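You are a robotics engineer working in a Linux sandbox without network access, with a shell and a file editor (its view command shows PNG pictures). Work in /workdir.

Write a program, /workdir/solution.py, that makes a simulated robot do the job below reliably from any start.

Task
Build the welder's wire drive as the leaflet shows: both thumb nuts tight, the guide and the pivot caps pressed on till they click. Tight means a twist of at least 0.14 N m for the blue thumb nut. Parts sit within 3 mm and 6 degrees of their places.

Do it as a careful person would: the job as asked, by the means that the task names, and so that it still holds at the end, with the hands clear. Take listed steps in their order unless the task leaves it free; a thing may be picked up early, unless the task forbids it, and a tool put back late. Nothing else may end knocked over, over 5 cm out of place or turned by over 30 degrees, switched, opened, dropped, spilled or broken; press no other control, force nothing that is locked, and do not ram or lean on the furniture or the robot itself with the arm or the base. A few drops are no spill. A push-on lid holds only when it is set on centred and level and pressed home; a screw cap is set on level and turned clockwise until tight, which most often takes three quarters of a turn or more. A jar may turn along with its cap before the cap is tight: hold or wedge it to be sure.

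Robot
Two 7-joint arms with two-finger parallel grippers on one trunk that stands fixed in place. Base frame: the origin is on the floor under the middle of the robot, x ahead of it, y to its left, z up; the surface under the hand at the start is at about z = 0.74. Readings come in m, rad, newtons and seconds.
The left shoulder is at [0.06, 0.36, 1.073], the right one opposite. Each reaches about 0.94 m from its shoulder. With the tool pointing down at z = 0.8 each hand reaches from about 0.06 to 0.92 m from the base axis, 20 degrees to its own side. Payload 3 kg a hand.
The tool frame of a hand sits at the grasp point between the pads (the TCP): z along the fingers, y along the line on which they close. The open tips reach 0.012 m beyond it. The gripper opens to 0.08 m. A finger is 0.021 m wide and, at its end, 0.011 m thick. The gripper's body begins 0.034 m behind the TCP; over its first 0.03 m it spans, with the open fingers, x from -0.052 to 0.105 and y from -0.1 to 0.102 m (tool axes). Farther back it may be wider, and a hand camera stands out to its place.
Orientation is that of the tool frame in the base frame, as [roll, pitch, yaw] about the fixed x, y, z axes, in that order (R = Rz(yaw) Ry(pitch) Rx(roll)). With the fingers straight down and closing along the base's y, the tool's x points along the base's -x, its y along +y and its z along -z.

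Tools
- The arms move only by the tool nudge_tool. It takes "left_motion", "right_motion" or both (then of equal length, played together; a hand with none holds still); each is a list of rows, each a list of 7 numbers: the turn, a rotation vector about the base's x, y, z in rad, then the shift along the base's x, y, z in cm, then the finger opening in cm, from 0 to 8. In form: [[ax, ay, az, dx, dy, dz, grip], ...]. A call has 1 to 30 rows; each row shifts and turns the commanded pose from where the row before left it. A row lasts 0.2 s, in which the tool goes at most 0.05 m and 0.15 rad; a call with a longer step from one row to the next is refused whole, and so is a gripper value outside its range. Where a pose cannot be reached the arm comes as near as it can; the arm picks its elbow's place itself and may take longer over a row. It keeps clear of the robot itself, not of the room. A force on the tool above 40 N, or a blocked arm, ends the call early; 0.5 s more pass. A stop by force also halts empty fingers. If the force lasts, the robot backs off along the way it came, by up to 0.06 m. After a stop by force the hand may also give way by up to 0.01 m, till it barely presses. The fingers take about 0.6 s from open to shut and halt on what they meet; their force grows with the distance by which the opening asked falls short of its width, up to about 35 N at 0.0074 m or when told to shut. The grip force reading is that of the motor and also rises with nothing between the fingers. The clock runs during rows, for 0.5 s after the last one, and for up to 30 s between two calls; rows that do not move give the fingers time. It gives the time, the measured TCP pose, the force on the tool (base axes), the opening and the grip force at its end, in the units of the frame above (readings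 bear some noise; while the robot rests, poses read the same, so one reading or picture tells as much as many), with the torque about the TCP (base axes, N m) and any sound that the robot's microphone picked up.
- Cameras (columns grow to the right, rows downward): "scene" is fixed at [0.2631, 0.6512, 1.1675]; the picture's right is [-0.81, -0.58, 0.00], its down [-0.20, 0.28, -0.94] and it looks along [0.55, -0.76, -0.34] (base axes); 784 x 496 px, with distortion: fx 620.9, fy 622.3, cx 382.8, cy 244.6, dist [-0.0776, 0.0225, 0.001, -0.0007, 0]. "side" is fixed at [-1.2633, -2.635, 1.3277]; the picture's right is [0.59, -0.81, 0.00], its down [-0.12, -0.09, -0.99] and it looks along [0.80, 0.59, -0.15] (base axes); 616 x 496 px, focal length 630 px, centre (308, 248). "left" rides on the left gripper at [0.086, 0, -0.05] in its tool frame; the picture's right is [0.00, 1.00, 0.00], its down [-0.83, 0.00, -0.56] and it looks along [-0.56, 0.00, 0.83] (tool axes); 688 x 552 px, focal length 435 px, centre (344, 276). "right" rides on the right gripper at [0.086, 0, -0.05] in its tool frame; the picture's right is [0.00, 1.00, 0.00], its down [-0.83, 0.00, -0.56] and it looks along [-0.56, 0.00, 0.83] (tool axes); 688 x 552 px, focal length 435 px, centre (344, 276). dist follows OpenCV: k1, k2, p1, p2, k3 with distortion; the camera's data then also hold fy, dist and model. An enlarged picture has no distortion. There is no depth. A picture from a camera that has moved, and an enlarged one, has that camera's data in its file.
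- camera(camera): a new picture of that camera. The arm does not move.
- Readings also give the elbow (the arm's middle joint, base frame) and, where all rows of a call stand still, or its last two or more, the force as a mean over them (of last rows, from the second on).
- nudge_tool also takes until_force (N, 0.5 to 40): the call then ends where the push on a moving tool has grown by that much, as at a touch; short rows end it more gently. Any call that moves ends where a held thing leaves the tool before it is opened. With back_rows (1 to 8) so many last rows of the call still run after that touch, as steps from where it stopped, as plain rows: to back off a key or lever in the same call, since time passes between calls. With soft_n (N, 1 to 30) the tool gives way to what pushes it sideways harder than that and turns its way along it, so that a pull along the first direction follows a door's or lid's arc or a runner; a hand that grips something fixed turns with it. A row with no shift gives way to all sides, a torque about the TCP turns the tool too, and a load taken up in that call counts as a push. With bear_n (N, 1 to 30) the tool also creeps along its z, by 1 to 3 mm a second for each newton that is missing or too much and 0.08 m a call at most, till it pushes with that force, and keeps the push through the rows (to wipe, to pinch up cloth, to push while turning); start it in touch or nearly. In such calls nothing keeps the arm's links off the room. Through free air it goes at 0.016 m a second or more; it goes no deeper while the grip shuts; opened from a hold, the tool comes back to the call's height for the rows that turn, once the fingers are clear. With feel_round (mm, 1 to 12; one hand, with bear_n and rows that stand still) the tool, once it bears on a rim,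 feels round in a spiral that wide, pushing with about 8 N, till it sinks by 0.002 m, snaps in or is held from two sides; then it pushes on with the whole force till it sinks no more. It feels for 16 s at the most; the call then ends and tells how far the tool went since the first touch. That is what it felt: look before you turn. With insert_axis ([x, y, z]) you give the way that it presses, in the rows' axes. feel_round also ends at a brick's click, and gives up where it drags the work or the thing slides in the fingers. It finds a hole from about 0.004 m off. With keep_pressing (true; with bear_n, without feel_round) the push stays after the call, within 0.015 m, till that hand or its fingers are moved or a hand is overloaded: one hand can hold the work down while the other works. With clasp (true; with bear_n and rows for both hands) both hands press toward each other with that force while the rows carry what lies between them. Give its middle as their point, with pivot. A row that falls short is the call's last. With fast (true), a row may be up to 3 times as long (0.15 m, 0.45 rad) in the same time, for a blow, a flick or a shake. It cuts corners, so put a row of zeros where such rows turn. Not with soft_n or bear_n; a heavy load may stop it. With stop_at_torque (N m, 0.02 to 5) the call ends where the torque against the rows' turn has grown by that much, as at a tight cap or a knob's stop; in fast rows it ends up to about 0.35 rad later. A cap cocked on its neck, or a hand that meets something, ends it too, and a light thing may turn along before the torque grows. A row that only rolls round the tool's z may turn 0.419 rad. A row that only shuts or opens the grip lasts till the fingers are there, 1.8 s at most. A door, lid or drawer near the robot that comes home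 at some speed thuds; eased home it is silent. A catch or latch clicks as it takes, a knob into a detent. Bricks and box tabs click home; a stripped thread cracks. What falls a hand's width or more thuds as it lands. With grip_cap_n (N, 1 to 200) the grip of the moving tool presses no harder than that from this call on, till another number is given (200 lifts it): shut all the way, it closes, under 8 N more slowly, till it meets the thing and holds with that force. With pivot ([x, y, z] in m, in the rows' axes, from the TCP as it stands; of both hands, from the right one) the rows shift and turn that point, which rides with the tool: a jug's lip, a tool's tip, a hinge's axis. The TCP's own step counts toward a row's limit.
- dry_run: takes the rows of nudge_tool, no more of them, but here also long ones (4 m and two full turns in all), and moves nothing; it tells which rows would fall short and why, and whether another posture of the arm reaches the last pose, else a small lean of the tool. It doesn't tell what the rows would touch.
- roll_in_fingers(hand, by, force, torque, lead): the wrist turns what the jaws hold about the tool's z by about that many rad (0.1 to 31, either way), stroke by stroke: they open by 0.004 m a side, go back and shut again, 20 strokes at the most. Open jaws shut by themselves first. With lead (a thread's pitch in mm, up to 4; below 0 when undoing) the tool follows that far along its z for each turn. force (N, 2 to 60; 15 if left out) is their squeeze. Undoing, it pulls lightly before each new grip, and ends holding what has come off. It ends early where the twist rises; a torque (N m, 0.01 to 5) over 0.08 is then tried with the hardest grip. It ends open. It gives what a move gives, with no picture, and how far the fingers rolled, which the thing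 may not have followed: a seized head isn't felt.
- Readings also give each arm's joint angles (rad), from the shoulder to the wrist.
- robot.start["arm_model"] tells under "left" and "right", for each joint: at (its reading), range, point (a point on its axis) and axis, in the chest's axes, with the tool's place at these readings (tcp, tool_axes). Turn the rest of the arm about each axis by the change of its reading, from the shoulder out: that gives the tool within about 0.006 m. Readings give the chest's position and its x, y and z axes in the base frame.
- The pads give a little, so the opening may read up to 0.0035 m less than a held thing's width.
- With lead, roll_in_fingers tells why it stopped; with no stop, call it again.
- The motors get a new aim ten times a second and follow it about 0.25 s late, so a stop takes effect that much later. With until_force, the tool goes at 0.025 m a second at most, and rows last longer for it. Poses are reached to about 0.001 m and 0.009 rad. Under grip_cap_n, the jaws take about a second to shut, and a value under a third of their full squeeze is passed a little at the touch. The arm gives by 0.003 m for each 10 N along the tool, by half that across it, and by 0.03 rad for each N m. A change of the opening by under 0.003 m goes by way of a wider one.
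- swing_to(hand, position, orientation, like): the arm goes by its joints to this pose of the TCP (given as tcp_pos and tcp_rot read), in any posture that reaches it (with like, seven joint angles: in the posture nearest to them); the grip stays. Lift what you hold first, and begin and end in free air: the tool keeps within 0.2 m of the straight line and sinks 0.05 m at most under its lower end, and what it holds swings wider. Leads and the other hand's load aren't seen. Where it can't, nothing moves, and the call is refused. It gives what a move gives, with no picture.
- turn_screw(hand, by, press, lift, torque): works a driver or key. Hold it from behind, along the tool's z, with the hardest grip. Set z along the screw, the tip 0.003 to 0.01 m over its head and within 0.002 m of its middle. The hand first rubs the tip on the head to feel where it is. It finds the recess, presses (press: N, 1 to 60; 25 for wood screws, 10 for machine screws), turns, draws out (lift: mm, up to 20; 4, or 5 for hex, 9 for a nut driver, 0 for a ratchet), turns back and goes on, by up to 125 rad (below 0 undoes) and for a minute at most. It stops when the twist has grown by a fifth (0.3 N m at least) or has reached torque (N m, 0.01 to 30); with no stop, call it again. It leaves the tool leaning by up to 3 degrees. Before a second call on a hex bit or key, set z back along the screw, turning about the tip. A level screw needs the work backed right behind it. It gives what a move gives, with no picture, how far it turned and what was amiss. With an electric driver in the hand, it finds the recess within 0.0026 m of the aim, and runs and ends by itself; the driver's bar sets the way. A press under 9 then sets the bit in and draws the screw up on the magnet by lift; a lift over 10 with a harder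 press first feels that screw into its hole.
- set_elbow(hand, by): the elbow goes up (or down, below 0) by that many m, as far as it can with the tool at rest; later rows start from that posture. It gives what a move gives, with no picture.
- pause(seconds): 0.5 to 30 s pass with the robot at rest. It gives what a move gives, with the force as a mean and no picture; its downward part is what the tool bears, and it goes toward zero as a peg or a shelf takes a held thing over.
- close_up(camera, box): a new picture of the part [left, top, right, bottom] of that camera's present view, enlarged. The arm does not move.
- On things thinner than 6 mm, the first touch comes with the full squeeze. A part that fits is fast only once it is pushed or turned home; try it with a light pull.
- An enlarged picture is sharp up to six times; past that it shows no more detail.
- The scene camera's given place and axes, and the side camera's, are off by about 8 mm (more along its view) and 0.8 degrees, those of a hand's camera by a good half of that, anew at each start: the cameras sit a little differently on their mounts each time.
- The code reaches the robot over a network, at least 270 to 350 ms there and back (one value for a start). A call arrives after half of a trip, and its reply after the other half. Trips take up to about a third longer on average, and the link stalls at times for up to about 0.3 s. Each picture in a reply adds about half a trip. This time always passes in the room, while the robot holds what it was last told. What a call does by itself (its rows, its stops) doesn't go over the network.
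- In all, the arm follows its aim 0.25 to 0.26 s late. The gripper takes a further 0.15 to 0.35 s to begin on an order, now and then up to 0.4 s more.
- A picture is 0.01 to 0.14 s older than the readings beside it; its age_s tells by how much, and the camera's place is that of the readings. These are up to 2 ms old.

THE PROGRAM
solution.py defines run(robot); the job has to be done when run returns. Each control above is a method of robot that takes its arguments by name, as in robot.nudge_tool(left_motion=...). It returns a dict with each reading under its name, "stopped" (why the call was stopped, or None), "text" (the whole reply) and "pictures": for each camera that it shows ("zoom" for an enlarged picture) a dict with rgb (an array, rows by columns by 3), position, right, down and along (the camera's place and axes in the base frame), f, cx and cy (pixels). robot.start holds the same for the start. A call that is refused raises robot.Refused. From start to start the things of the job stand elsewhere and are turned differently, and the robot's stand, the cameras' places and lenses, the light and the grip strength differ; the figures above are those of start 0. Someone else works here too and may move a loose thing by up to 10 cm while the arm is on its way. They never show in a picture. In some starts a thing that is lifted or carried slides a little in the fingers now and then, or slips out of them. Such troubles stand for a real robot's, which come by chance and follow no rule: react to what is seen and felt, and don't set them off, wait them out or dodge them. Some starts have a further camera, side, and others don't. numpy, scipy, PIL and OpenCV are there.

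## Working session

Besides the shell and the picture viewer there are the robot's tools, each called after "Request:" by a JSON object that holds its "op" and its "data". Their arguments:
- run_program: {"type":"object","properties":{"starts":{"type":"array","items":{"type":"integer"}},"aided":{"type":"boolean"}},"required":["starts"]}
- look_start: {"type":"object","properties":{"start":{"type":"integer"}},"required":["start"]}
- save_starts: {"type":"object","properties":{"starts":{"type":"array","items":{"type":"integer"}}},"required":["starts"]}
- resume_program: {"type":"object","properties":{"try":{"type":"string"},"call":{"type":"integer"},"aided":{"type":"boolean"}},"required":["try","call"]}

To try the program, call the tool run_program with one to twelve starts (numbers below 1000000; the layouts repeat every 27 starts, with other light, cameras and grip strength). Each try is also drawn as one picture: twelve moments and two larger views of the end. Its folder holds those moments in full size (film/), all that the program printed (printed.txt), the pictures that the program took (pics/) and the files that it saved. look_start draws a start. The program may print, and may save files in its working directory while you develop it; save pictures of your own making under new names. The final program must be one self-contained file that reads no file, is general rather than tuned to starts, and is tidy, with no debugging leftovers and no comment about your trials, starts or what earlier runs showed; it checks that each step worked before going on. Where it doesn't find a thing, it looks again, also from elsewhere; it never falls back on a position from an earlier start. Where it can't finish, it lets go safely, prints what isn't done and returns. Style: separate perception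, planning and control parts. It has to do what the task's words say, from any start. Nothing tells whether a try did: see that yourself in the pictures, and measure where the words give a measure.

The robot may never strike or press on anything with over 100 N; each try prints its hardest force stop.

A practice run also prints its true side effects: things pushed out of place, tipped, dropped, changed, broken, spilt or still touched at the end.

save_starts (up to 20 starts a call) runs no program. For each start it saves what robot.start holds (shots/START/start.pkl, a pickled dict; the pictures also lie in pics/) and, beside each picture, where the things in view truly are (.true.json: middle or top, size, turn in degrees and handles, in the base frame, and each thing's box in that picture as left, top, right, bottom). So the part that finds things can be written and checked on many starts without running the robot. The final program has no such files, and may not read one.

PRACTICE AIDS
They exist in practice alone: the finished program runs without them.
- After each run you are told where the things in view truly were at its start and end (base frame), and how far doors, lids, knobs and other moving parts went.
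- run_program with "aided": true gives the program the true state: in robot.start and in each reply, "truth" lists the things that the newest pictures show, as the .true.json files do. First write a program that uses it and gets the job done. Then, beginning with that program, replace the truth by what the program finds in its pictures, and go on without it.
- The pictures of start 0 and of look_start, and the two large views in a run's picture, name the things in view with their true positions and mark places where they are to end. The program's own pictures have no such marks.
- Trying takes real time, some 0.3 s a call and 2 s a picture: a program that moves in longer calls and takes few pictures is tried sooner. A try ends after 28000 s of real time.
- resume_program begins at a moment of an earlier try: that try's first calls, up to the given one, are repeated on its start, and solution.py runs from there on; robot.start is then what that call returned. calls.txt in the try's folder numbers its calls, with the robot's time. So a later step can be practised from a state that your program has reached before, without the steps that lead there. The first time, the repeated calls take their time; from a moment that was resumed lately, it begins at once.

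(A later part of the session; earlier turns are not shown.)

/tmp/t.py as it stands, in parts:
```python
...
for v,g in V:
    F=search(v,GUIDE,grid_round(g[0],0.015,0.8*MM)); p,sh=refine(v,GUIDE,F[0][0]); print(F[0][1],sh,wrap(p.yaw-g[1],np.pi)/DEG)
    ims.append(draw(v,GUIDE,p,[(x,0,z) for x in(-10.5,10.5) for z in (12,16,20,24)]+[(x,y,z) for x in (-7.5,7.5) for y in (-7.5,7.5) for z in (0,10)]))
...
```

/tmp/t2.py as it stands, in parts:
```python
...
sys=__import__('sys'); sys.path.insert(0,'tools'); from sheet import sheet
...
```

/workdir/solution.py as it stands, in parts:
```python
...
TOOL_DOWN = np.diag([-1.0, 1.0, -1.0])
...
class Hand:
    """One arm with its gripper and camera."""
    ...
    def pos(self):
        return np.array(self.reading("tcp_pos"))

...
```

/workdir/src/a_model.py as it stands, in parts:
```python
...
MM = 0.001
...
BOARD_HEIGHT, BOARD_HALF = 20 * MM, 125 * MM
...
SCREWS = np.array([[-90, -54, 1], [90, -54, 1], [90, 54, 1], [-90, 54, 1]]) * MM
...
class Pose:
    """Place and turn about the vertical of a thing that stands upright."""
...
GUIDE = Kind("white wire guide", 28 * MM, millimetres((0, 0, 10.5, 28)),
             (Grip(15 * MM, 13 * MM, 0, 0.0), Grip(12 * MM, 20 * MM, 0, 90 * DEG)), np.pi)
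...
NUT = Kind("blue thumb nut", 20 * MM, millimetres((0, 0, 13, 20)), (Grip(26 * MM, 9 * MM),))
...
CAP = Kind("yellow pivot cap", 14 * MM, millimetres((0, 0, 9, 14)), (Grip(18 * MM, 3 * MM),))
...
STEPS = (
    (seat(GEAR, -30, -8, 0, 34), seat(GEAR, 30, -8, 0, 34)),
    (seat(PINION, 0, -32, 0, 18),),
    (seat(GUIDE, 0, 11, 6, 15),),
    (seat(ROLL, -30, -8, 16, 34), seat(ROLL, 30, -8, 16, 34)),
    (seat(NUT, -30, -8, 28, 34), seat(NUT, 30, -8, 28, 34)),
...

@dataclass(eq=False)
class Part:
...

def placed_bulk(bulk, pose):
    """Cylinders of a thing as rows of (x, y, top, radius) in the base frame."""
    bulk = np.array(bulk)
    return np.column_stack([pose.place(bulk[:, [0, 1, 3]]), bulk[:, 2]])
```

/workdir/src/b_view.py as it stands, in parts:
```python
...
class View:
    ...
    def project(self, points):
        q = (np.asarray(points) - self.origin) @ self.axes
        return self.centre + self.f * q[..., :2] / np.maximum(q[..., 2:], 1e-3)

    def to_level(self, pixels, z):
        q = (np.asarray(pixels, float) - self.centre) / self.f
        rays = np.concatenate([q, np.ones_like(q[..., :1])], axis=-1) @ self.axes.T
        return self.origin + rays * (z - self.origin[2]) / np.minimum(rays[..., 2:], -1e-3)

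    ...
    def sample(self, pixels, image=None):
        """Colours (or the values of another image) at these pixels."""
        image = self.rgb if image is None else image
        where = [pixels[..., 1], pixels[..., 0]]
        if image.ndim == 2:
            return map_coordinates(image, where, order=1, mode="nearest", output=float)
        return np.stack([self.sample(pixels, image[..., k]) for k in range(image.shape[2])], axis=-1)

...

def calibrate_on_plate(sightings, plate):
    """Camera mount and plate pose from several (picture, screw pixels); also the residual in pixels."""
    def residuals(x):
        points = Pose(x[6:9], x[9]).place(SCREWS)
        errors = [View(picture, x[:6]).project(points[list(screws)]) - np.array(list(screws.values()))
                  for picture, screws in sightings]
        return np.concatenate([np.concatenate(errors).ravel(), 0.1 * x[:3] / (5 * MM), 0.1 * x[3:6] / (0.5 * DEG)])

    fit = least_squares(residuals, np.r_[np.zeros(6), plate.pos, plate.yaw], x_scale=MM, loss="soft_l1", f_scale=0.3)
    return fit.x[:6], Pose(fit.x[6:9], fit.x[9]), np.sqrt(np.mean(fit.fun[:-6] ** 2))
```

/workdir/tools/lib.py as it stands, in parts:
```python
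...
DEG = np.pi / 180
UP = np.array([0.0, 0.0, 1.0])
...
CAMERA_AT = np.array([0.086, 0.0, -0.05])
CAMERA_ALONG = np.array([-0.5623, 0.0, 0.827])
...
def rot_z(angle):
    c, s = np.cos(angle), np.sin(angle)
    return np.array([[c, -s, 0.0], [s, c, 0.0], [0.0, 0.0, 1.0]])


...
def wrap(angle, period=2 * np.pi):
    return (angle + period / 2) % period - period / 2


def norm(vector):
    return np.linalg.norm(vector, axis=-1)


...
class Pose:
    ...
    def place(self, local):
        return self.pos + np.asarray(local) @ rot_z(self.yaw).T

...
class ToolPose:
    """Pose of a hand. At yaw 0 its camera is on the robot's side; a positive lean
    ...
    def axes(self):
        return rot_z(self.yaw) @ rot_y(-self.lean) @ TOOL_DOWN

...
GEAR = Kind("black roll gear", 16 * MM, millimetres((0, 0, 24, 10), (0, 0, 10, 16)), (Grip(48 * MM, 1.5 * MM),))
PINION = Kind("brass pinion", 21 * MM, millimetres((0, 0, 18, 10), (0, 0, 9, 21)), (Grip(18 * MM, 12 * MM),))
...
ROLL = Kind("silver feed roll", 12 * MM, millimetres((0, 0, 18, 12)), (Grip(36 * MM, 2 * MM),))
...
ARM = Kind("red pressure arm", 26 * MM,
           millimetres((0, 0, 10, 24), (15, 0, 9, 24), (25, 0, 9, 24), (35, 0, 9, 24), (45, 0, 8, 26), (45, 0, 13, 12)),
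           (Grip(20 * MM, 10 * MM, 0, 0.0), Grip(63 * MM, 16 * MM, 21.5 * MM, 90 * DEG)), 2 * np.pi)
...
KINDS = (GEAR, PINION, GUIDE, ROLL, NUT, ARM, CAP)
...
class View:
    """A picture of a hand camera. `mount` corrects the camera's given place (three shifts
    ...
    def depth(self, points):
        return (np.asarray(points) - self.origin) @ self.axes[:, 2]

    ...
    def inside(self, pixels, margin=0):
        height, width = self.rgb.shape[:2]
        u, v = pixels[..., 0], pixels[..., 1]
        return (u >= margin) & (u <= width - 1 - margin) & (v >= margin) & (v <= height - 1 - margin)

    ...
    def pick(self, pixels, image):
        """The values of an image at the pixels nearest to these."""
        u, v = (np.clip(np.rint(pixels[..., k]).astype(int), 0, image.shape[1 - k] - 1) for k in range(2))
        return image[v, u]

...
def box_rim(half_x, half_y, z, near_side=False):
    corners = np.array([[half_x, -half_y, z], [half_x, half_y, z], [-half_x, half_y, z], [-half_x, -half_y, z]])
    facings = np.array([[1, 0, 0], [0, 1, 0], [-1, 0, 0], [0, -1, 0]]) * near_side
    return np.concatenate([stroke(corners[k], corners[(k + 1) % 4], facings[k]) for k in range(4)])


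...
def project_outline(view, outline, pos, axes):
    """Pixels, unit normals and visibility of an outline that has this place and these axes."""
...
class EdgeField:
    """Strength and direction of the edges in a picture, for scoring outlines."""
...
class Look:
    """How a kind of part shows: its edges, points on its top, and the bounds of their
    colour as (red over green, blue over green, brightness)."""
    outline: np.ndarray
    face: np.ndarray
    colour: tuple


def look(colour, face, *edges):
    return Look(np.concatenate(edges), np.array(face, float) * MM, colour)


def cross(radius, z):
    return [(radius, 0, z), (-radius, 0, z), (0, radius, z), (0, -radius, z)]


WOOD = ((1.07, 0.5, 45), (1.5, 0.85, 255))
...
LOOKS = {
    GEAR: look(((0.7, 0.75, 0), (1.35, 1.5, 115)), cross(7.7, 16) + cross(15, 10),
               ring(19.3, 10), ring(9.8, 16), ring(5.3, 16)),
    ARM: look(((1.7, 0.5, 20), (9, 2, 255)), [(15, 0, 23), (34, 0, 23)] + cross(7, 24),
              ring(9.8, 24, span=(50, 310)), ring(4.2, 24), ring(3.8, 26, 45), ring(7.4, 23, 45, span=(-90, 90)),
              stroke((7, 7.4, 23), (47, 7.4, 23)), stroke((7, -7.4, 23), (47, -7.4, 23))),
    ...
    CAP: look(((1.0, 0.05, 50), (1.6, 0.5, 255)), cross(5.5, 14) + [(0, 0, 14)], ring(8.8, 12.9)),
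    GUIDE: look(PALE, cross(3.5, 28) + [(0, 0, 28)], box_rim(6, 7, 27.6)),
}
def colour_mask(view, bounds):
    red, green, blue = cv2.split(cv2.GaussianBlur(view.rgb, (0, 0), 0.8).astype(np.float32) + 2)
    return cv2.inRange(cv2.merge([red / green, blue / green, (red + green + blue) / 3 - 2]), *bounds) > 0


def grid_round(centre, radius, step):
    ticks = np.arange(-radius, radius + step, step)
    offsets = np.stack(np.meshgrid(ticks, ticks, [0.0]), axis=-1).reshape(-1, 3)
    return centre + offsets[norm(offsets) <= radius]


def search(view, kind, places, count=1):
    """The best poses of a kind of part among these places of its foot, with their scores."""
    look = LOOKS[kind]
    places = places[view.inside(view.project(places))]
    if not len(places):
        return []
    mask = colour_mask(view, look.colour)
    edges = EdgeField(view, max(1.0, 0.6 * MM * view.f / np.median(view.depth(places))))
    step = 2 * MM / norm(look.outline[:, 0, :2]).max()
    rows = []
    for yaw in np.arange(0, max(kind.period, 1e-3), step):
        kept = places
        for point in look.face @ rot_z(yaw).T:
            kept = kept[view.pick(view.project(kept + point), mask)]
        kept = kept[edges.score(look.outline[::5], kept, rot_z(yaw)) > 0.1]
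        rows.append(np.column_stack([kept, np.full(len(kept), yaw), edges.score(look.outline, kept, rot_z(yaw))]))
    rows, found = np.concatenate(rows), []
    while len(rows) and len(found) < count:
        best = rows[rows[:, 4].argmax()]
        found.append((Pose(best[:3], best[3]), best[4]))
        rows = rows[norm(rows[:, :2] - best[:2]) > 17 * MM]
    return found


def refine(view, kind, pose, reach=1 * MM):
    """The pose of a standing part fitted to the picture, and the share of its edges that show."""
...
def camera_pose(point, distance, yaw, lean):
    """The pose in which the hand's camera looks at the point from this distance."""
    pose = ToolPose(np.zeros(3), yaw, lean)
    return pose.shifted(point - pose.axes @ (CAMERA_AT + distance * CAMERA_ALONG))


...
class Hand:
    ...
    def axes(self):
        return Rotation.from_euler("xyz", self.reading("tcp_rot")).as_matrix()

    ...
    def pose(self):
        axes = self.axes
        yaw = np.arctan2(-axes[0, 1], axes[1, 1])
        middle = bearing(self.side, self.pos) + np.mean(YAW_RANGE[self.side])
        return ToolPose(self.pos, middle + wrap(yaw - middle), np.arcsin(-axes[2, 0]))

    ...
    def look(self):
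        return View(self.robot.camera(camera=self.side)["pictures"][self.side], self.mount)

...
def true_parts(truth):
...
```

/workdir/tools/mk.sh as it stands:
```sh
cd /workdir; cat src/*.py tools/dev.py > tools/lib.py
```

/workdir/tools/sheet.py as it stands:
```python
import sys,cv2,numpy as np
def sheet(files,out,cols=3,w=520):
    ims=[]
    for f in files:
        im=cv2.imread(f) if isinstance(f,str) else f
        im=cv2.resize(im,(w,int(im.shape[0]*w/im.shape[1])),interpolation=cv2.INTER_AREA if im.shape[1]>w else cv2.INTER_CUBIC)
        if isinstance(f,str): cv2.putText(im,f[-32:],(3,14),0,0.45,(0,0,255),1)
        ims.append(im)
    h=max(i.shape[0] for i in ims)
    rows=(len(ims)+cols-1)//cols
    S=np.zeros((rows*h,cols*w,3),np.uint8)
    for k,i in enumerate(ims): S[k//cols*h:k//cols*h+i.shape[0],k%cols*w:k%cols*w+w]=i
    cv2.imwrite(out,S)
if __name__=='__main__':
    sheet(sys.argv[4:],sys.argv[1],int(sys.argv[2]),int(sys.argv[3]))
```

View /workdir/v/a.png

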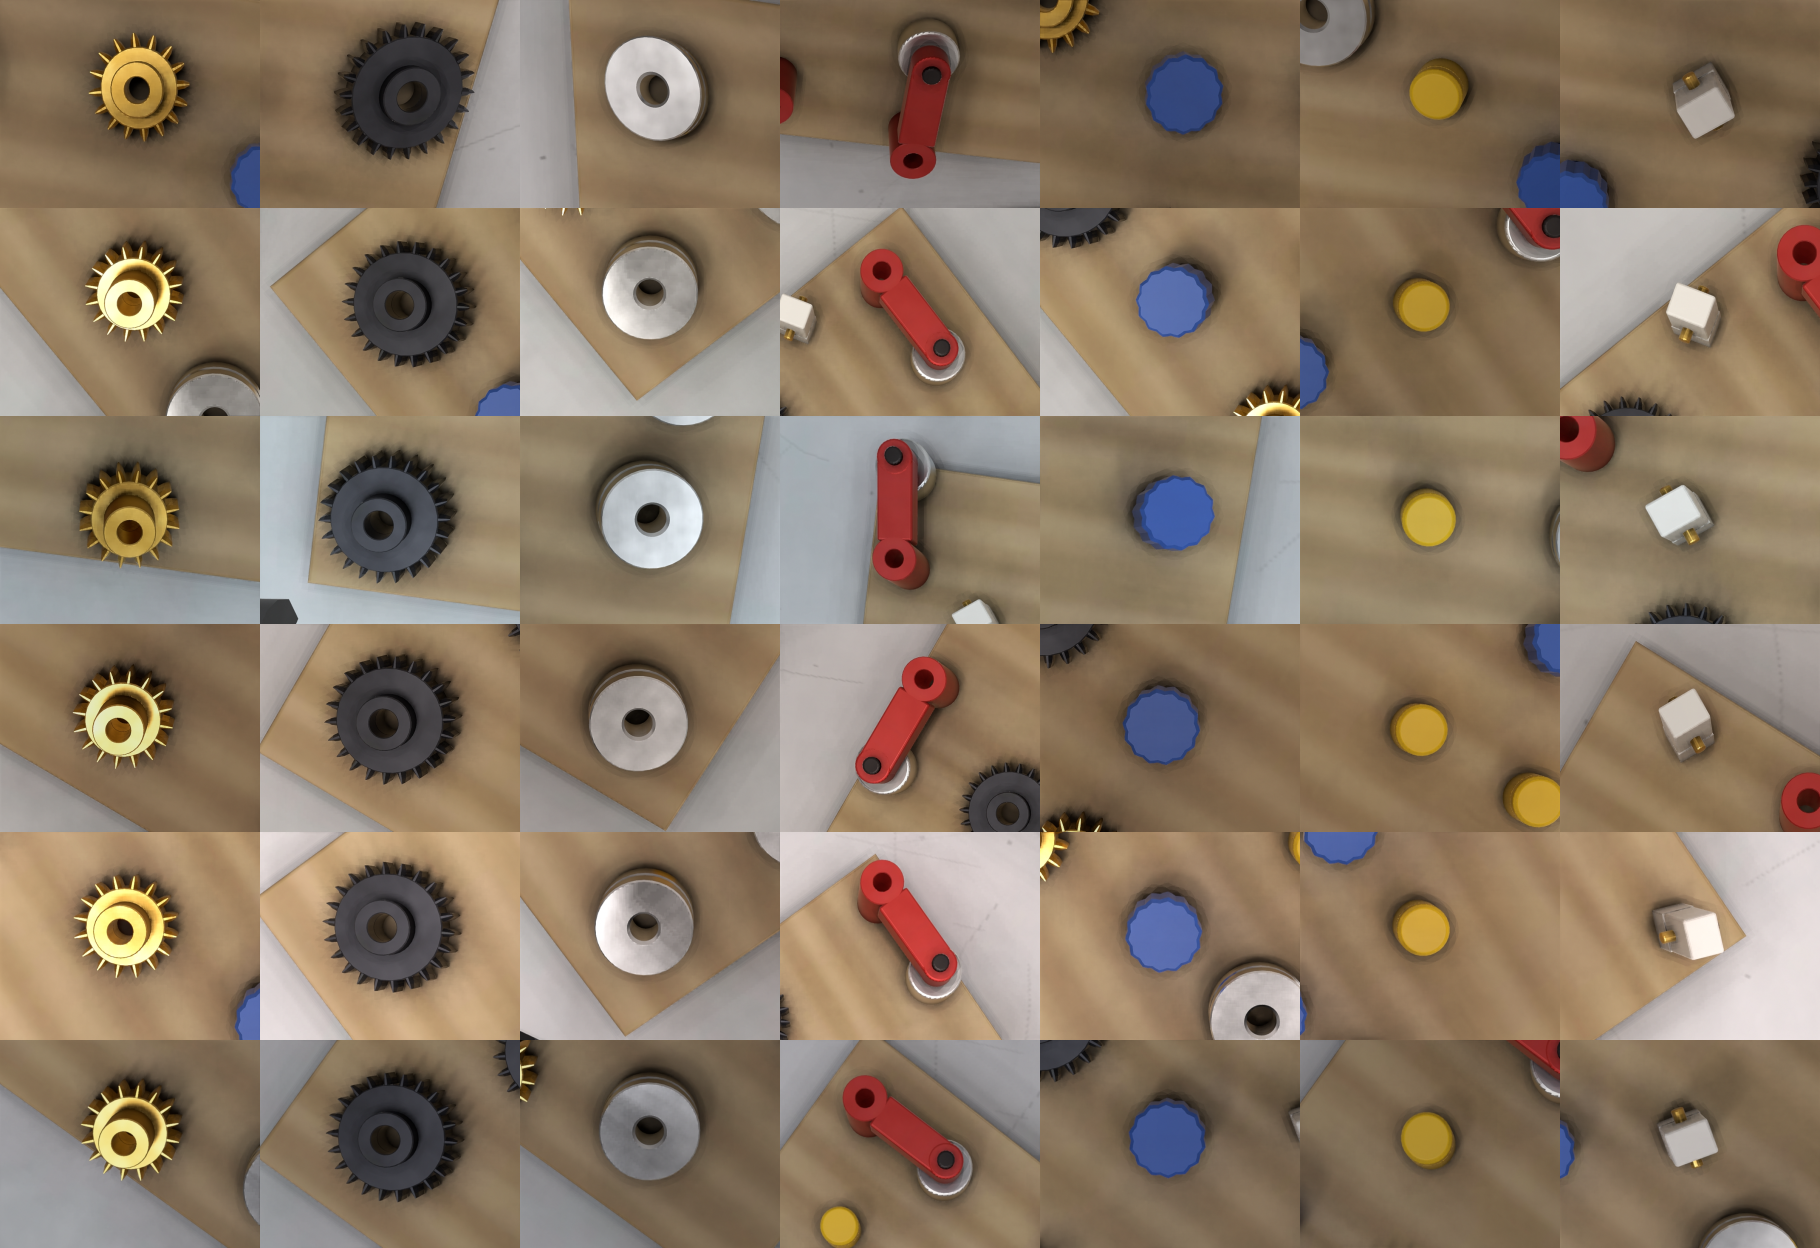

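```bash
cd /workdir; python3 - <<'E'
s=open('/tmp/t.py').read()
s=s.replace("    F=search(v,GUIDE,grid_round(g[0],0.015,0.8*MM));","    print(v.sample(v.project(g[0]+[0,0,0.028])[None]))\n    F=search(v,GUIDE,grid_round(g[0],0.015,0.8*MM)) or [(Pose(g[0]),0)];")
open('/tmp/t.py','w').write(s)
E
python3 /tmp/t.py | tail -4
```

```text
[[174. 154. 121.]]
0 0.0 0.0
[[ 95.38  96.88 100.01]]
0.47990508584247266 0.9166666666666666 -78.78215720110929
```

View /workdir/v/a.png

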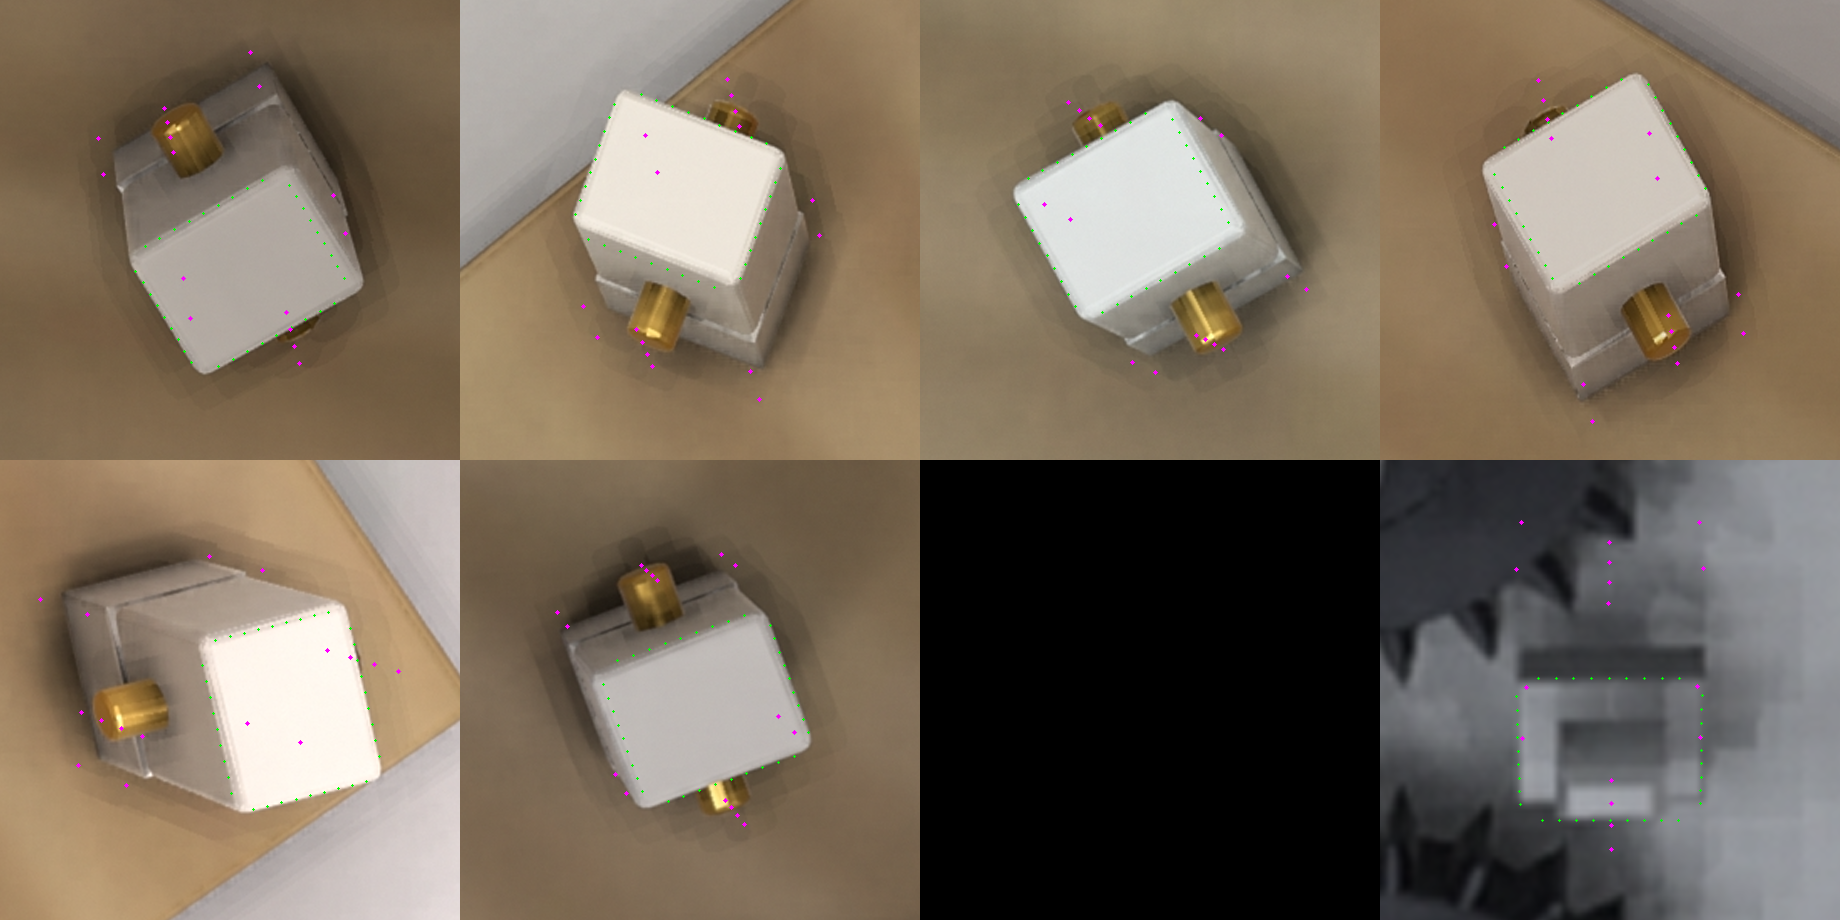

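```bash
cd /workdir; python3 - <<'E'
s=open('src/b_view3.py').read()
s=s.replace("box_rim(6, 7, 27.6)","box_rim(5.8, 7.3, 27.6)")
s=s.replace("[(15, 0, 23), (34, 0, 23)] + cross(7, 24)","[(15, 0, 23), (34, 0, 23)] + cross(8.3, 24)")
s=s.replace('''    step = 2 * MM / norm(look.outline[:, 0, :2]).max()
''','''    busy = cv2.blur((np.abs(edges.field) > 0.35).astype(np.float32), (int(26 * MM * scale),) * 2)
    tinted = cv2.blur(mask.astype(np.float32), (int(18 * MM * scale),) * 2)
    places = places[view.pick(view.project(places + kind.height * UP), (busy > 0.01) & (tinted > 0.2))]
    step = 2 * MM / norm(look.outline[:, 0, :2]).max()
''')
s=s.replace("    edges = EdgeField(view, max(1.0, 0.6 * MM * view.f / np.median(view.depth(places))))\n","    scale = view.f / np.median(view.depth(places))\n    edges = EdgeField(view, max(1.0, 0.6 * MM * scale))\n")
open('src/b_view3.py','w').write(s)
E
sh tools/mk.sh; cat > /tmp/t.py <<'E'
import sys,time; sys.path.insert(0,'tools')
from lib import *
from sheet import sheet
def draw(v,kind,pose,crop=0.02,W=260):
    im=np.ascontiguousarray(v.rgb[:,:,::-1]).copy()
    c=v.project(pose.place([0.022*(kind is ARM),0,kind.height*0.6])); r=int(crop*v.f/v.depth(pose.pos))
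    S=W/(2*r)
    M=np.array([[S,0,W/2-S*c[0]],[0,S,W/2-S*c[1]]]); im=cv2.warpAffine(im,M,(W,W),flags=cv2.INTER_CUBIC)
    px,n,seen=project_outline(v,LOOKS[kind].outline,pose.pos,rot_z(pose.yaw))
    for p in px[seen]: cv2.circle(im,tuple(np.rint(M@[*p,1]).astype(int)),1,(0,255,0),-1)
    return im
ims=[]
for s in (27,32,33,35,41,46):
    L=pickle.load(open(f'runs/010_start{s}/log.pkl','rb')); out=''
    for e in L[10:]:
        v=View(e['pic']); k=[k for k in KINDS if k.name==e['tag'][2:]][0]; g=e['guess']
        t=time.time(); F=search(v,k,grid_round(g[0],0.015,0.8*MM)); p,sh=refine(v,k,F[0][0]); t=time.time()-t
        oth=[]
        for k2 in KINDS:
            if k2 is k: continue
            F2=search(v,k2,grid_round(g[0],0.015,0.8*MM))
            if F2: oth.append((round(F2[0][1],2),round(refine(v,k2,F2[0][0])[1],2),k2.name[-4:]))
        o=max(oth,default='')
        out+=f"{k.name[-4:]} {F[0][1]:.2f}/{sh:.2f} {wrap(p.yaw-g[1],k.period)/DEG if k.period else 0:.1f} {tuple(map(str,o)) if o and o[0]>0.3 else ''} | "
        ims.append(draw(v,k,p,{GEAR:.027,ARM:.04,PINION:.02,ROLL:.021}.get(k,0.015)))
    print(out)
sheet(ims[:28],'v/a.png',7,260)
E
python3 /tmp/t.py
```

```text
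nion 0.80/1.00 0.0  | gear 0.63/0.68 0.0  | roll 0.89/0.84 0.0 ('0.37', '0.44', 'uide') |  arm 0.74/0.81 -0.5 ('0.32', '0.47', 'uide') |  nut 0.69/0.62 0.0  |  cap 0.80/0.81 0.0 ('0.44', '0.49', 'nion') | uide 0.80/0.97 -0.8  | 
nion 0.41/0.72 0.0  | gear 0.40/0.63 0.0  | roll 0.81/0.75 0.0 ('0.4', '0.61', 'uide') |  arm 0.71/0.78 0.0  |  nut 0.71/0.81 0.0  |  cap 0.81/0.85 0.0 ('0.39', '0.38', 'nion') | uide 0.83/1.00 0.0  | 
nion 0.78/0.98 0.0 ('0.52', '0.81', ' cap') | gear 0.70/0.97 0.0 ('0.34', '0.42', 'roll') | roll 0.89/0.86 0.0 ('0.34', '0.36', 'uide') |  arm 0.73/0.88 -0.8  |  nut 0.72/0.73 0.0  |  cap 0.83/0.77 0.0 ('0.46', '0.61', 'nion') | uide 0.82/0.81 0.7  | 
nion 0.73/0.98 0.0 ('0.44', '0.58', ' cap') | gear 0.57/0.96 0.0  | roll 0.88/0.89 0.0 ('0.34', '0.47', 'uide') |  arm 0.83/0.88 -0.7  |  nut 0.74/0.78 0.0  |  cap 0.83/0.96 0.0 ('0.43', '0.4', 'nion') | uide 0.78/1.00 0.2  | 
nion 0.75/1.00 0.0  | gear 0.68/1.00 0.0 ('0.36', '0.34', 'roll') | roll 0.85/0.88 0.0 ('0.39', '0.72', 'uide') |  arm 0.83/0.86 -0.4  |  nut 0.73/0.86 0.0  |  cap 0.84/0.96 0.0 ('0.45', '0.47', 'nion') | uide 0.81/1.00 0.0  | 
nion 0.74/0.99 0.0  | gear 0.63/1.00 0.0  | roll 0.83/0.92 0.0 ('0.35', '0.5', 'uide') |  arm 0.80/0.94 -0.1  |  nut 0.73/0.84 0.0  |  cap 0.83/0.92 0.0 ('0.4', '0.42', 'nion') | uide 0.83/1.00 1.1  | 
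```

View /workdir/v/a.png

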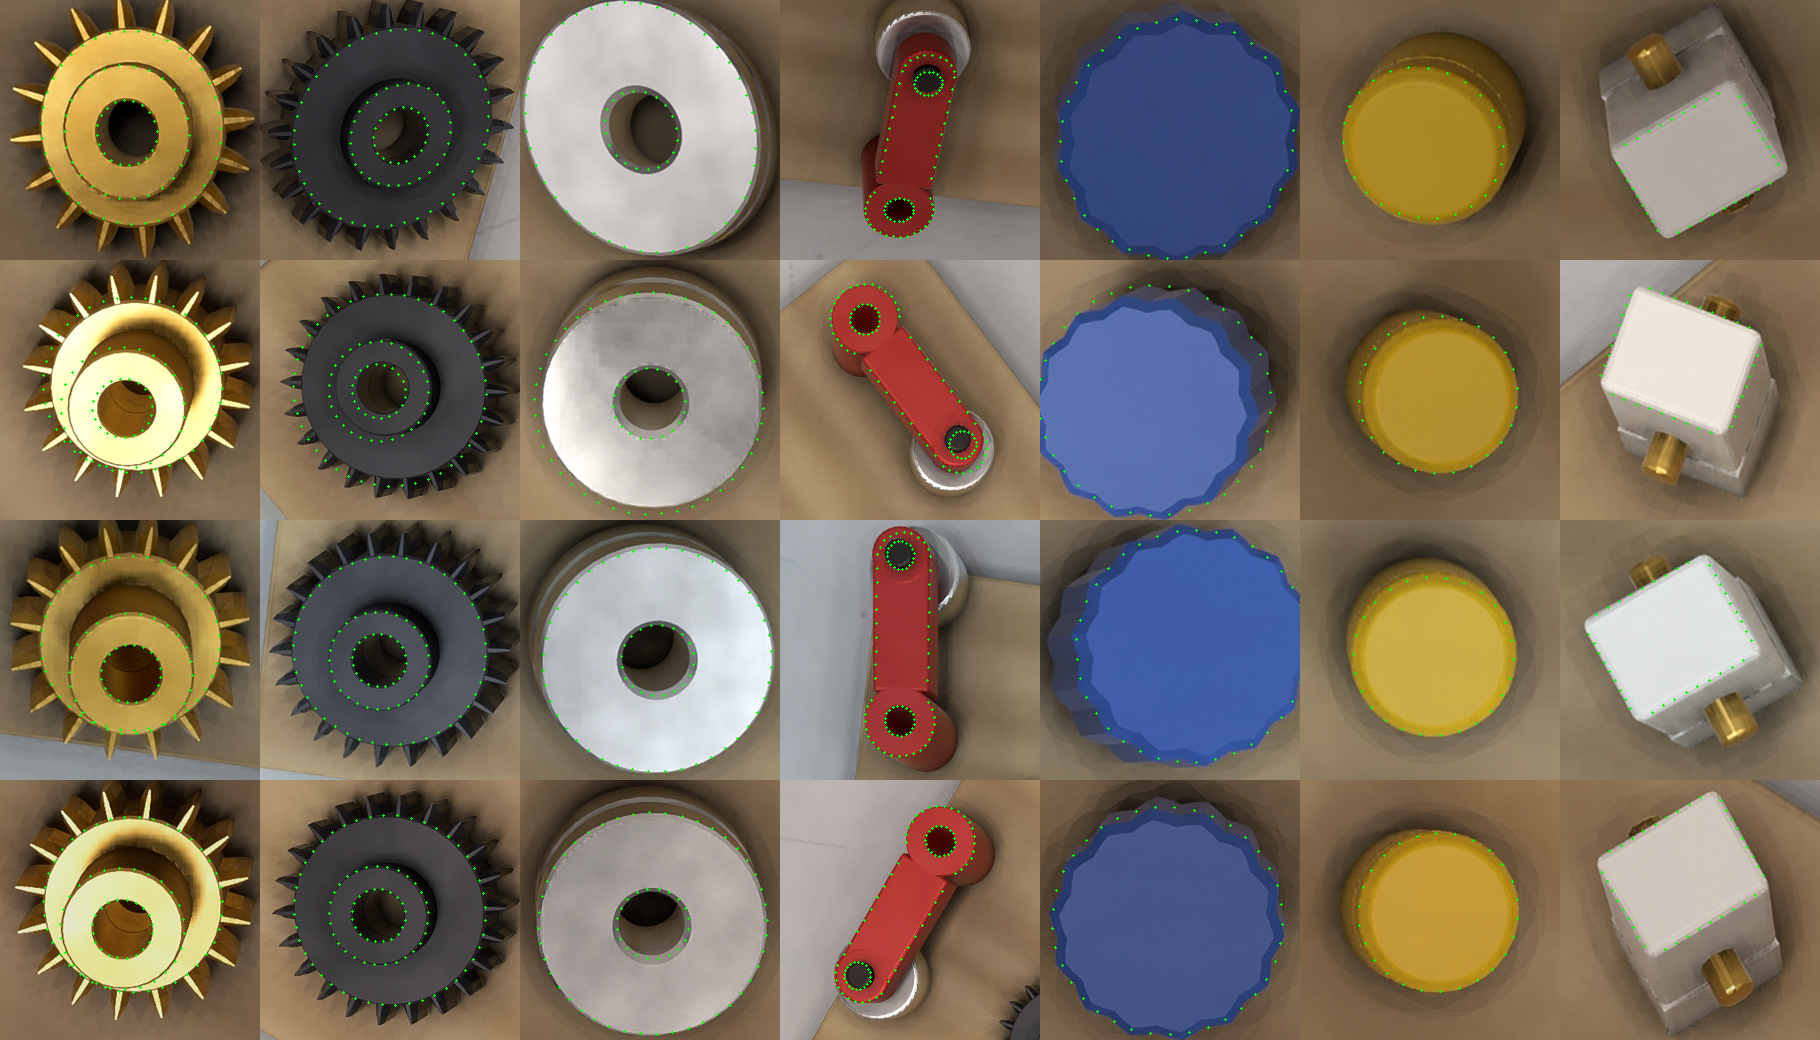

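```bash
cd /workdir; python3 - <<'E'
s=open('src/b_view.py').read()
i=s.index('def calibrate_on_plate')
s=s[:i]+'''def calibrate(sightings, points_of, start):
    """Fits a camera's mount and the numbers that `points_of` turns into points, to several
    (picture, {point's index: pixel}). Gives both, and the typical residual in pixels."""
    def residuals(x):
        points = points_of(x[6:])
        errors = [View(picture, x[:6]).project(points[list(pixels)]) - np.array(list(pixels.values()))
                  for picture, pixels in sightings if pixels]
        return np.r_[np.concatenate(errors).ravel(), 0.1 * x[:3] / (5 * MM), 0.1 * x[3:6] / (0.5 * DEG)]

    fit = least_squares(residuals, np.r_[np.zeros(6), start], x_scale=MM, loss="soft_l1", f_scale=0.3)
    return fit.x[:6], fit.x[6:], 1.5 * np.median(np.abs(fit.fun[:-6]))


def calibrate_on_plate(sightings, plate):
    mount, x, residual = calibrate(sightings, lambda x: Pose(x[:3], x[3]).place(SCREWS), np.r_[plate.pos, plate.yaw])
    return mount, Pose(x[:3], x[3]), residual
'''
open('src/b_view.py','w').write(s)
E
cat >> src/b_view3.py <<'E'


def locate(view, kind, near, radius):
    """The pose of a part that stands within this radius of a place, or None."""
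    for pose, score in search(view, kind, grid_round(near, radius, 0.9 * MM)):
        pose, share = refine(view, kind, pose)
        if score > LOOKS[kind].least and share > 0.4:
            return pose
    return None


def calibrate_on_parts(pictures, parts):
    """Camera mount from several pictures of the same parts, and the residual in pixels."""
    mount, tops = np.zeros(6), np.array([part.pose.pos + part.kind.height * UP for part in parts])
    for radius in (16 * MM, 5 * MM):
        sightings = []
        for picture in pictures:
            view, pixels = View(picture, mount), {}
            for k, (part, top) in enumerate(zip(parts, tops)):
                pose = locate(view, part.kind, top - part.kind.height * UP, radius)
                if pose:
                    pixels[k] = view.project(pose.pos + part.kind.height * UP)
            sightings.append((picture, pixels))
        mount, x, residual = calibrate(sightings, lambda x: np.c_[x.reshape(-1, 2), tops[:, 2]], tops[:, :2].ravel())
        tops[:, :2] = x.reshape(-1, 2)
    return mount, residual


def find_parts(view, places, wanted):
    """The parts that stand at these places; at most so many of each kind as `wanted` lists."""
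    seen = [(score - LOOKS[kind].least, Part(kind, pose))
            for kind in dict.fromkeys(wanted) for pose, score in search(view, kind, places, 4)]
    parts = []
    for margin, part in sorted(seen, key=lambda pair: -pair[0]):
        room = wanted.count(part.kind) > sum(other.kind is part.kind for other in parts)
        if margin > 0 and room and all(gap_between(part.bulk, other.bulk) > -6 * MM for other in parts):
            parts.append(Part(part.kind, refine(view, part.kind, part.pose)[0]))
    return parts


# ---- the board -----------------------------------------------------------------------

def find_board(view, z):
    """The pose of the parts board's top as far as it shows, and whether all of it does."""
    wood = cv2.morphologyEx(colour_mask(view, WOOD).astype(np.uint8), cv2.MORPH_OPEN, np.ones((5, 5), np.uint8))
    contours, _ = cv2.findContours(wood, cv2.RETR_EXTERNAL, cv2.CHAIN_APPROX_SIMPLE)
    for contour in sorted(contours, key=cv2.contourArea, reverse=True):
        rim = view.to_level(contour[:, 0], z)[:, :2].astype(np.float32)
        middle, sides, angle = cv2.minAreaRect(rim)
        if min(sides) > 0.5 * BOARD_HALF and max(sides) < 2.5 * BOARD_HALF:
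            return Pose(np.r_[middle, z], angle * DEG), np.allclose(sides, 2 * BOARD_HALF, atol=16 * MM)
    return None, False
E
python3 - <<'E'
s=open('/workdir/src/b_view3.py').read()
s=s.replace('''    colour as (red over green, blue over green, brightness)."""''','''    colour as (red over green, blue over green, brightness). A score under `least` is no match."""''')
s=s.replace("    colour: tuple\n","    colour: tuple\n    least: float\n")
s=s.replace("def look(colour, face, *edges):\n    return Look(np.concatenate(edges), np.array(face, float) * MM, colour)","def look(least, colour, face, *edges):\n    return Look(np.concatenate(edges), np.array(face, float) * MM, colour, least)")
for k,v in dict(GEAR=0.28,ARM=0.5,PINION=0.36,ROLL=0.5,NUT=0.4,CAP=0.55,GUIDE=0.55).items(): s=s.replace(f"{k}: look(",f"{k}: look({v}, ")
open('/workdir/src/b_view3.py','w').write(s)
s=open('/workdir/src/a_model.py').read()
i=s.index('@dataclass(eq=False)')
s=s[:i]+'''def placed_bulk(bulk, pose):
    """Cylinders of a thing as rows of (x, y, top, radius) in the base frame."""
    bulk = np.array(bulk)
    return np.column_stack([pose.place(bulk[:, [0, 1, 3]]), bulk[:, 2]])


def gap_between(one, other):
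    """The least level gap between two sets of placed cylinders."""
    return (norm(one[:, None, :2] - other[:, :2]) - one[:, None, 3] - other[:, 3]).min(initial=1.0)


@dataclass(eq=False)
class Part:
    kind: Kind
    pose: Pose

    @property
    def bulk(self):
        return placed_bulk(self.kind.bulk, self.pose)
'''
open('/workdir/src/a_model.py','w').write(s)
E
sh tools/mk.sh; cat > /tmp/t.py <<'E'
import sys,time,json; sys.path.insert(0,'tools')
from lib import *
W=[s.kind for st in STEPS for s in st]
M={}
for s in (27,32,33,35,41,46):
    L=pickle.load(open(f'runs/010_start{s}/log.pkl','rb')); T=true_parts(L[0]['truth'])
    tb=[t for t in L[0]['truth'] if 'board' in t['name']][0]
    for e in L[6:10]:
        b,whole=find_board(View(e['pic']),0.76); print(((b.pos-tb['centre'])[:2]*1000).round(),round(wrap(b.yaw/DEG-tb['yaw'],90),1),whole,end='; ')
    t=time.time(); P=find_parts(View(L[8]['pic']),grid_round(b.pos,0.22,1.2*MM),W); t1=time.time()
    mount,res=calibrate_on_parts([e['pic'] for e in L[6:10]],P); t2=time.time(); M[s]=mount
    print('\n',s,len(P),'mount',mount[:3]*1000,mount[3:]/DEG,'res',round(res,2),round(t1-t,1),round(t2-t1,1))
    v=View(L[9]['pic'],mount); P=find_parts(v,grid_round(b.pos,0.22,1.2*MM),W)
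    E=np.array([min(((p.pose.pos-q.pose.pos)*1000 for q in T if q.kind is p.kind),key=norm)[:2] for p in P]); print('  n',len(P),'mean',E.mean(0),'sd',E.std(0))
    out=[]
    for e in L[10:]:
        v=View(e['pic'],mount); k=[k for k in KINDS if k.name==e['tag'][2:]][0]; p=locate(v,k,e['guess'][0],0.01)
        out.append(f"{k.name[-4:]} {((p.pos-e['guess'][0])[:2]*1000).round(1)} {refine(v,k,p)[1]:.2f}")
    print('  ',*out)
pickle.dump(M,open('/tmp/M.pkl','wb'))
E
python3 /tmp/t.py
```

```text
[-3.  2.] -0.1 True; [4. 4.] -0.1 True; [-0.  4.] 0.1 True; [-0.  4.] 0.1 True; 
 27 12 mount [-2.29  2.17  9.27] [ 0.06 -0.26 -0.47] res 0.13 3.8 16.0
  n 12 mean [ 1.52 -0.87] sd [0.43 0.41]
   nion [ 1.8 -1.4] 1.00 gear [ 2.  -1.3] 1.00 roll [ 2.6 -1.1] 0.91  arm [ 1.3 -0.3] 0.96  nut [ 1.5 -1.4] 0.86  cap [ 1.5 -0.6] 0.96 uide [ 2.  -1.4] 0.97
[-3. -1.] 0.1 True; [-2.  2.] 0.1 True; [ 1. -2.] 0.1 True; [2. 1.] -0.0 True; 
 32 12 mount [  3.07   3.04 -10.19] [ 0.17 -0.48  0.24] res 0.18 4.1 16.9
  n 12 mean [0.24 0.31] sd [1.09 1.22]Traceback (most recent call last):
  File "/tmp/t.py", line 18, in <module>
    out.append(f"{k.name[-4:]} {((p.pos-e['guess'][0])[:2]*1000).round(1)} {refine(v,k,p)[1]:.2f}")
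                                  ^^^^^
AttributeError: 'NoneType' object has no attribute 'pos'
```

```bash
cd /workdir; cat > /tmp/t2.py <<'E'
import sys,time,json; sys.path.insert(0,'tools')
from lib import *
for s in list(range(0,27,3))+[43,54,70]:
    S=pickle.load(open(f'shots/{s}/start.pkl','rb'))
    o=[]
    for h in('left','right'):
        p=S['pictures'][h]; R=Rotation.from_euler('xyz',S[h+'_tcp_rot']).as_matrix()
        o+=[R.T@(np.array(p['position'])-S[h+'_tcp_pos'])*1000,R.T@np.array(p['along']),round(p['f'],1),p['cx'],p['cy'],'dist' in p]
    print(s,*o)
def pic(pose):
    A=pose.axes@np.column_stack([[0,1,0],np.cross(CAMERA_ALONG,[0,1,0]),CAMERA_ALONG])
    return dict(rgb=np.zeros((552,688,3)),f=435,cx=344,cy=276,position=pose.pos+pose.axes@CAMERA_AT,right=A[:,0],down=A[:,1],along=A[:,2])
rng=np.random.default_rng(0); c=np.array([0.75,-0.15,0.76]); P=c+np.c_[rng.uniform(-.11,.11,(12,2)),rng.uniform(.012,.026,12)]
def an(views):
    pics=[pic(camera_pose(c,d,y*DEG,l*DEG)) for y,l,d in views]
    ins=[View(p).inside(View(p).project(P),30)&(View(p).project(P)[:,1]<420) for p in pics]
    def r(x): return np.concatenate([View(p,x[:6]).project(P+np.c_[x[6:].reshape(-1,2),np.zeros(12)])[i].ravel() for p,i in zip(pics,ins)])
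    J=np.array([(r(np.eye(30)[k]*1e-5)-r(np.zeros(30)))/1e-5 for k in range(30)]).T/0.25
    C=np.linalg.inv(J.T@J+np.diag([1/.005**2]*3+[1/.009**2]*3+[1]*24))[:6,:6]
    h=pic(ToolPose(c+[0,0,0.1])); px=View(h).project(c+[0,0,0.015]); f=lambda m:View(h,m).to_level(px,0.775)
    G=np.array([(f(np.eye(6)[k]*1e-5)-f(np.zeros(6)))/1e-5 for k in range(6)]).T
    print(views,[i.sum() for i in ins],'mount sd',np.sqrt(np.diag(C))*1000,'hover err',np.sqrt(np.diag(G@C@G.T))[:2]*1000)
an([(0,0,.33),(-70,-10,.33),(90,-10,.33),(180,-30,.33)])
an([(0,0,.33),(0,0,.2),(90,-10,.25),(180,-20,.25)])
an([(0,-10,.33),(0,0,.18),(180,-20,.2)])
an([(0,-15,.33),(-70,0,.2),(90,0,.2)])
an([(0,-15,.33),(0,0,.18),(-70,0,.2),(90,0,.2),(180,-25,.22)])
E
python3 /tmp/t2.py
```

```text
0 [ 85.3   1.1 -50.7] [-0.56 -0.    0.83] 434.6 344.0 276.0 False [ 87.2   -0.02 -50.7 ] [-0.56 -0.    0.83] 434.6 344.0 276.0 False
3 [ 86.9   -1.38 -50.8 ] [-0.56 -0.    0.83] 434.6 344.0 276.0 False [ 85.4    0.02 -50.5 ] [-0.56  0.    0.83] 434.6 344.0 276.0 False
6 [ 87.2   -0.76 -49.3 ] [-0.56 -0.    0.83] 434.6 344.0 276.0 False [ 86.3    0.83 -50.7 ] [-0.56 -0.    0.83] 434.6 344.0 276.0 False
9 [ 87.8    0.17 -50.5 ] [-0.56 -0.    0.83] 434.6 344.0 276.0 False [ 85.6   -0.97 -50.8 ] [-0.56 -0.    0.83] 434.6 344.0 276.0 False
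12 [ 87.3    1.03 -50.4 ] [-0.56  0.    0.83] 434.6 344.0 276.0 False [ 86.3  -0.6 -50.9] [-0.56 -0.    0.83] 434.6 344.0 276.0 False
15 [ 87.    -0.73 -50.4 ] [-0.56  0.    0.83] 434.6 344.0 276.0 False [ 85.4   -0.08 -50.5 ] [-0.56  0.    0.83] 434.6 344.0 276.0 False
18 [ 87.6    0.44 -50.5 ] [-0.56  0.    0.83] 434.6 344.0 276.0 False [ 86.    -1.27 -50.7 ] [-0.56  0.    0.83] 434.6 344.0 276.0 False
21 [ 86.2    1.23 -50.6 ] [-0.56  0.    0.83] 434.6 344.0 276.0 False [ 86.7   -0.33 -50.9 ] [-0.56  0.    0.83] 434.6 344.0 276.0 False
24 [ 87.5    0.87 -50.1 ] [-0.56 -0.    0.83] 434.6 344.0 276.0 False [ 86.4   -0.57 -50.4 ] [-0.56 -0.    0.83] 434.6 344.0 276.0 False
43 [ 87.3   -0.02 -50.7 ] [-0.56  0.    0.83] 434.6 344.0 276.0 False [ 85.4   -0.96 -50.4 ] [-0.56  0.    0.83] 434.6 344.0 276.0 False
54 [ 87.4    0.32 -50.6 ] [-0.56  0.    0.83] 434.6 344.0 276.0 False [ 85.6   -0.78 -50.6 ] [-0.56  0.    0.83] 434.6 344.0 276.0 False
70 [ 85.6    0.73 -50.6 ] [-0.56  0.    0.83] 434.6 344.0 276.0 False [ 86.9    0.03 -50.9 ] [-0.56  0.    0.83] 434.6 344.0 276.0 False
[(0, 0, 0.33), (-70, -10, 0.33), (90, -10, 0.33), (180, -30, 0.33)] [np.int64(12), np.int64(10), np.int64(12), np.int64(12)] mount sd [0.62 0.3  2.42 0.92 1.88 3.98] hover err [0.24 0.34]
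[(0, 0, 0.33), (0, 0, 0.2), (90, -10, 0.25), (180, -20, 0.25)] [np.int64(12), np.int64(9), np.int64(10), np.int64(10)] mount sd [0.13 0.12 0.36 0.48 0.51 1.61] hover err [0.07 0.05]
[(0, -10, 0.33), (0, 0, 0.18), (180, -20, 0.2)] [np.int64(12), np.int64(6), np.int64(10)] mount sd [0.11 0.12 0.37 0.54 0.48 2.16] hover err [0.06 0.04]
[(0, -15, 0.33), (-70, 0, 0.2), (90, 0, 0.2)] [np.int64(12), np.int64(9), np.int64(6)] mount sd [0.13 0.11 0.39 0.47 0.56 2.07] hover err [0.06 0.05]
[(0, -15, 0.33), (0, 0, 0.18), (-70, 0, 0.2), (90, 0, 0.2), (180, -25, 0.22)] [np.int64(12), np.int64(6), np.int64(9), np.int64(6), np.int64(10)] mount sd [0.09 0.08 0.27 0.38 0.42 1.33] hover err [0.04 0.03]
```

```bash
cd /workdir; cat > /tmp/t2.py <<'E'
import sys,time,json; sys.path.insert(0,'tools')
from lib import *
for f in ('runs/008_start9','runs/010_start27','runs/010_start32'):
    L=pickle.load(open(f+'/log.pkl','rb'))
    for h in('left','right'):
        A=np.array([e['R'].T@(np.array(e['pic']['position'])-e['p'])*1000 for e in L if e['hand']==h])
        if len(A): print(f,h,len(A),A.mean(0),A.std(0))
S=pickle.load(open(f'shots/9/start.pkl','rb')); print(S['left_tcp_pos'],S['left_tcp_rot'],S['pictures']['left']['position'])
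E
python3 /tmp/t2.py
```

```text
runs/008_start9 left 36 [ 86.73  -0.46 -50.59] [0.72 1.09 0.24]
runs/010_start27 left 6 [ 85.94  -0.04 -50.84] [1.03 1.19 0.24]
runs/010_start27 right 11 [ 85.09   0.02 -50.73] [0.04 0.38 0.05]
runs/010_start32 left 6 [ 86.37   0.2  -50.36] [0.98 0.7  0.39]
runs/010_start32 right 11 [ 84.42  -0.58 -48.25] [0.39 0.7  0.09]
[0.4706, 0.2126, 1.0146] [3.141, 0.0, 3.142] [0.38 0.21 1.07]
```

```bash
cd /workdir; cat > /tmp/e.py <<'E'
def run(robot):
    L=Hand(robot,'left'); p0=L.pos.copy(); cmd=p0.copy()
    CA=np.column_stack([[0,1,0],np.cross(CAMERA_ALONG,[0,1,0]),CAMERA_ALONG])
    def cam():
        p=robot.camera(camera='left')['pictures']['left']; A=np.column_stack([p['right'],p['down'],p['along']])@CA.T
        return (np.array(p['position'])-A@CAMERA_AT-cmd)*1000, Rotation.from_matrix(A@TOOL_DOWN).as_rotvec()*1000
    def rd(r): return (np.array(r['left_tcp_pos'])-cmd)*1000,Rotation.from_matrix(Rotation.from_euler('xyz',r['left_tcp_rot']).as_matrix()@TOOL_DOWN).as_rotvec()*1000
    print('start',*cam(),*rd(robot.pause(seconds=0.5)))
    for d,n,st in [((0,0,-3),3,0),((0,0,-1),2,4),((2,0,0),2,4),((0,-2,0),2,0),((0,0,-0.1),2,4),((0,0,-0.1),2,4),((0,0,0),2,0),((0,0,0.5),10,2),((0,0,-0.5),10,2),((0.02,0,0),1,2)]:
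        r=robot.nudge_tool(left_motion=[[0,0,0,*d,8]]*n+[[0,0,0,0,0,0,8]]*st); cmd=cmd+np.array(d)*n/100
        a=rd(r); b=cam(); c=rd(robot.pause(seconds=1.0)); e=cam()
        print(d,n,st,'reply',a[0],'cam',b[0],'pause',c[0],'cam',e[0],'| rot',a[1].round(),b[1].round(),c[1].round())
E
cat src/*.py tools/dev.py /tmp/e.py > solution.py
```

```text
(no output)
```

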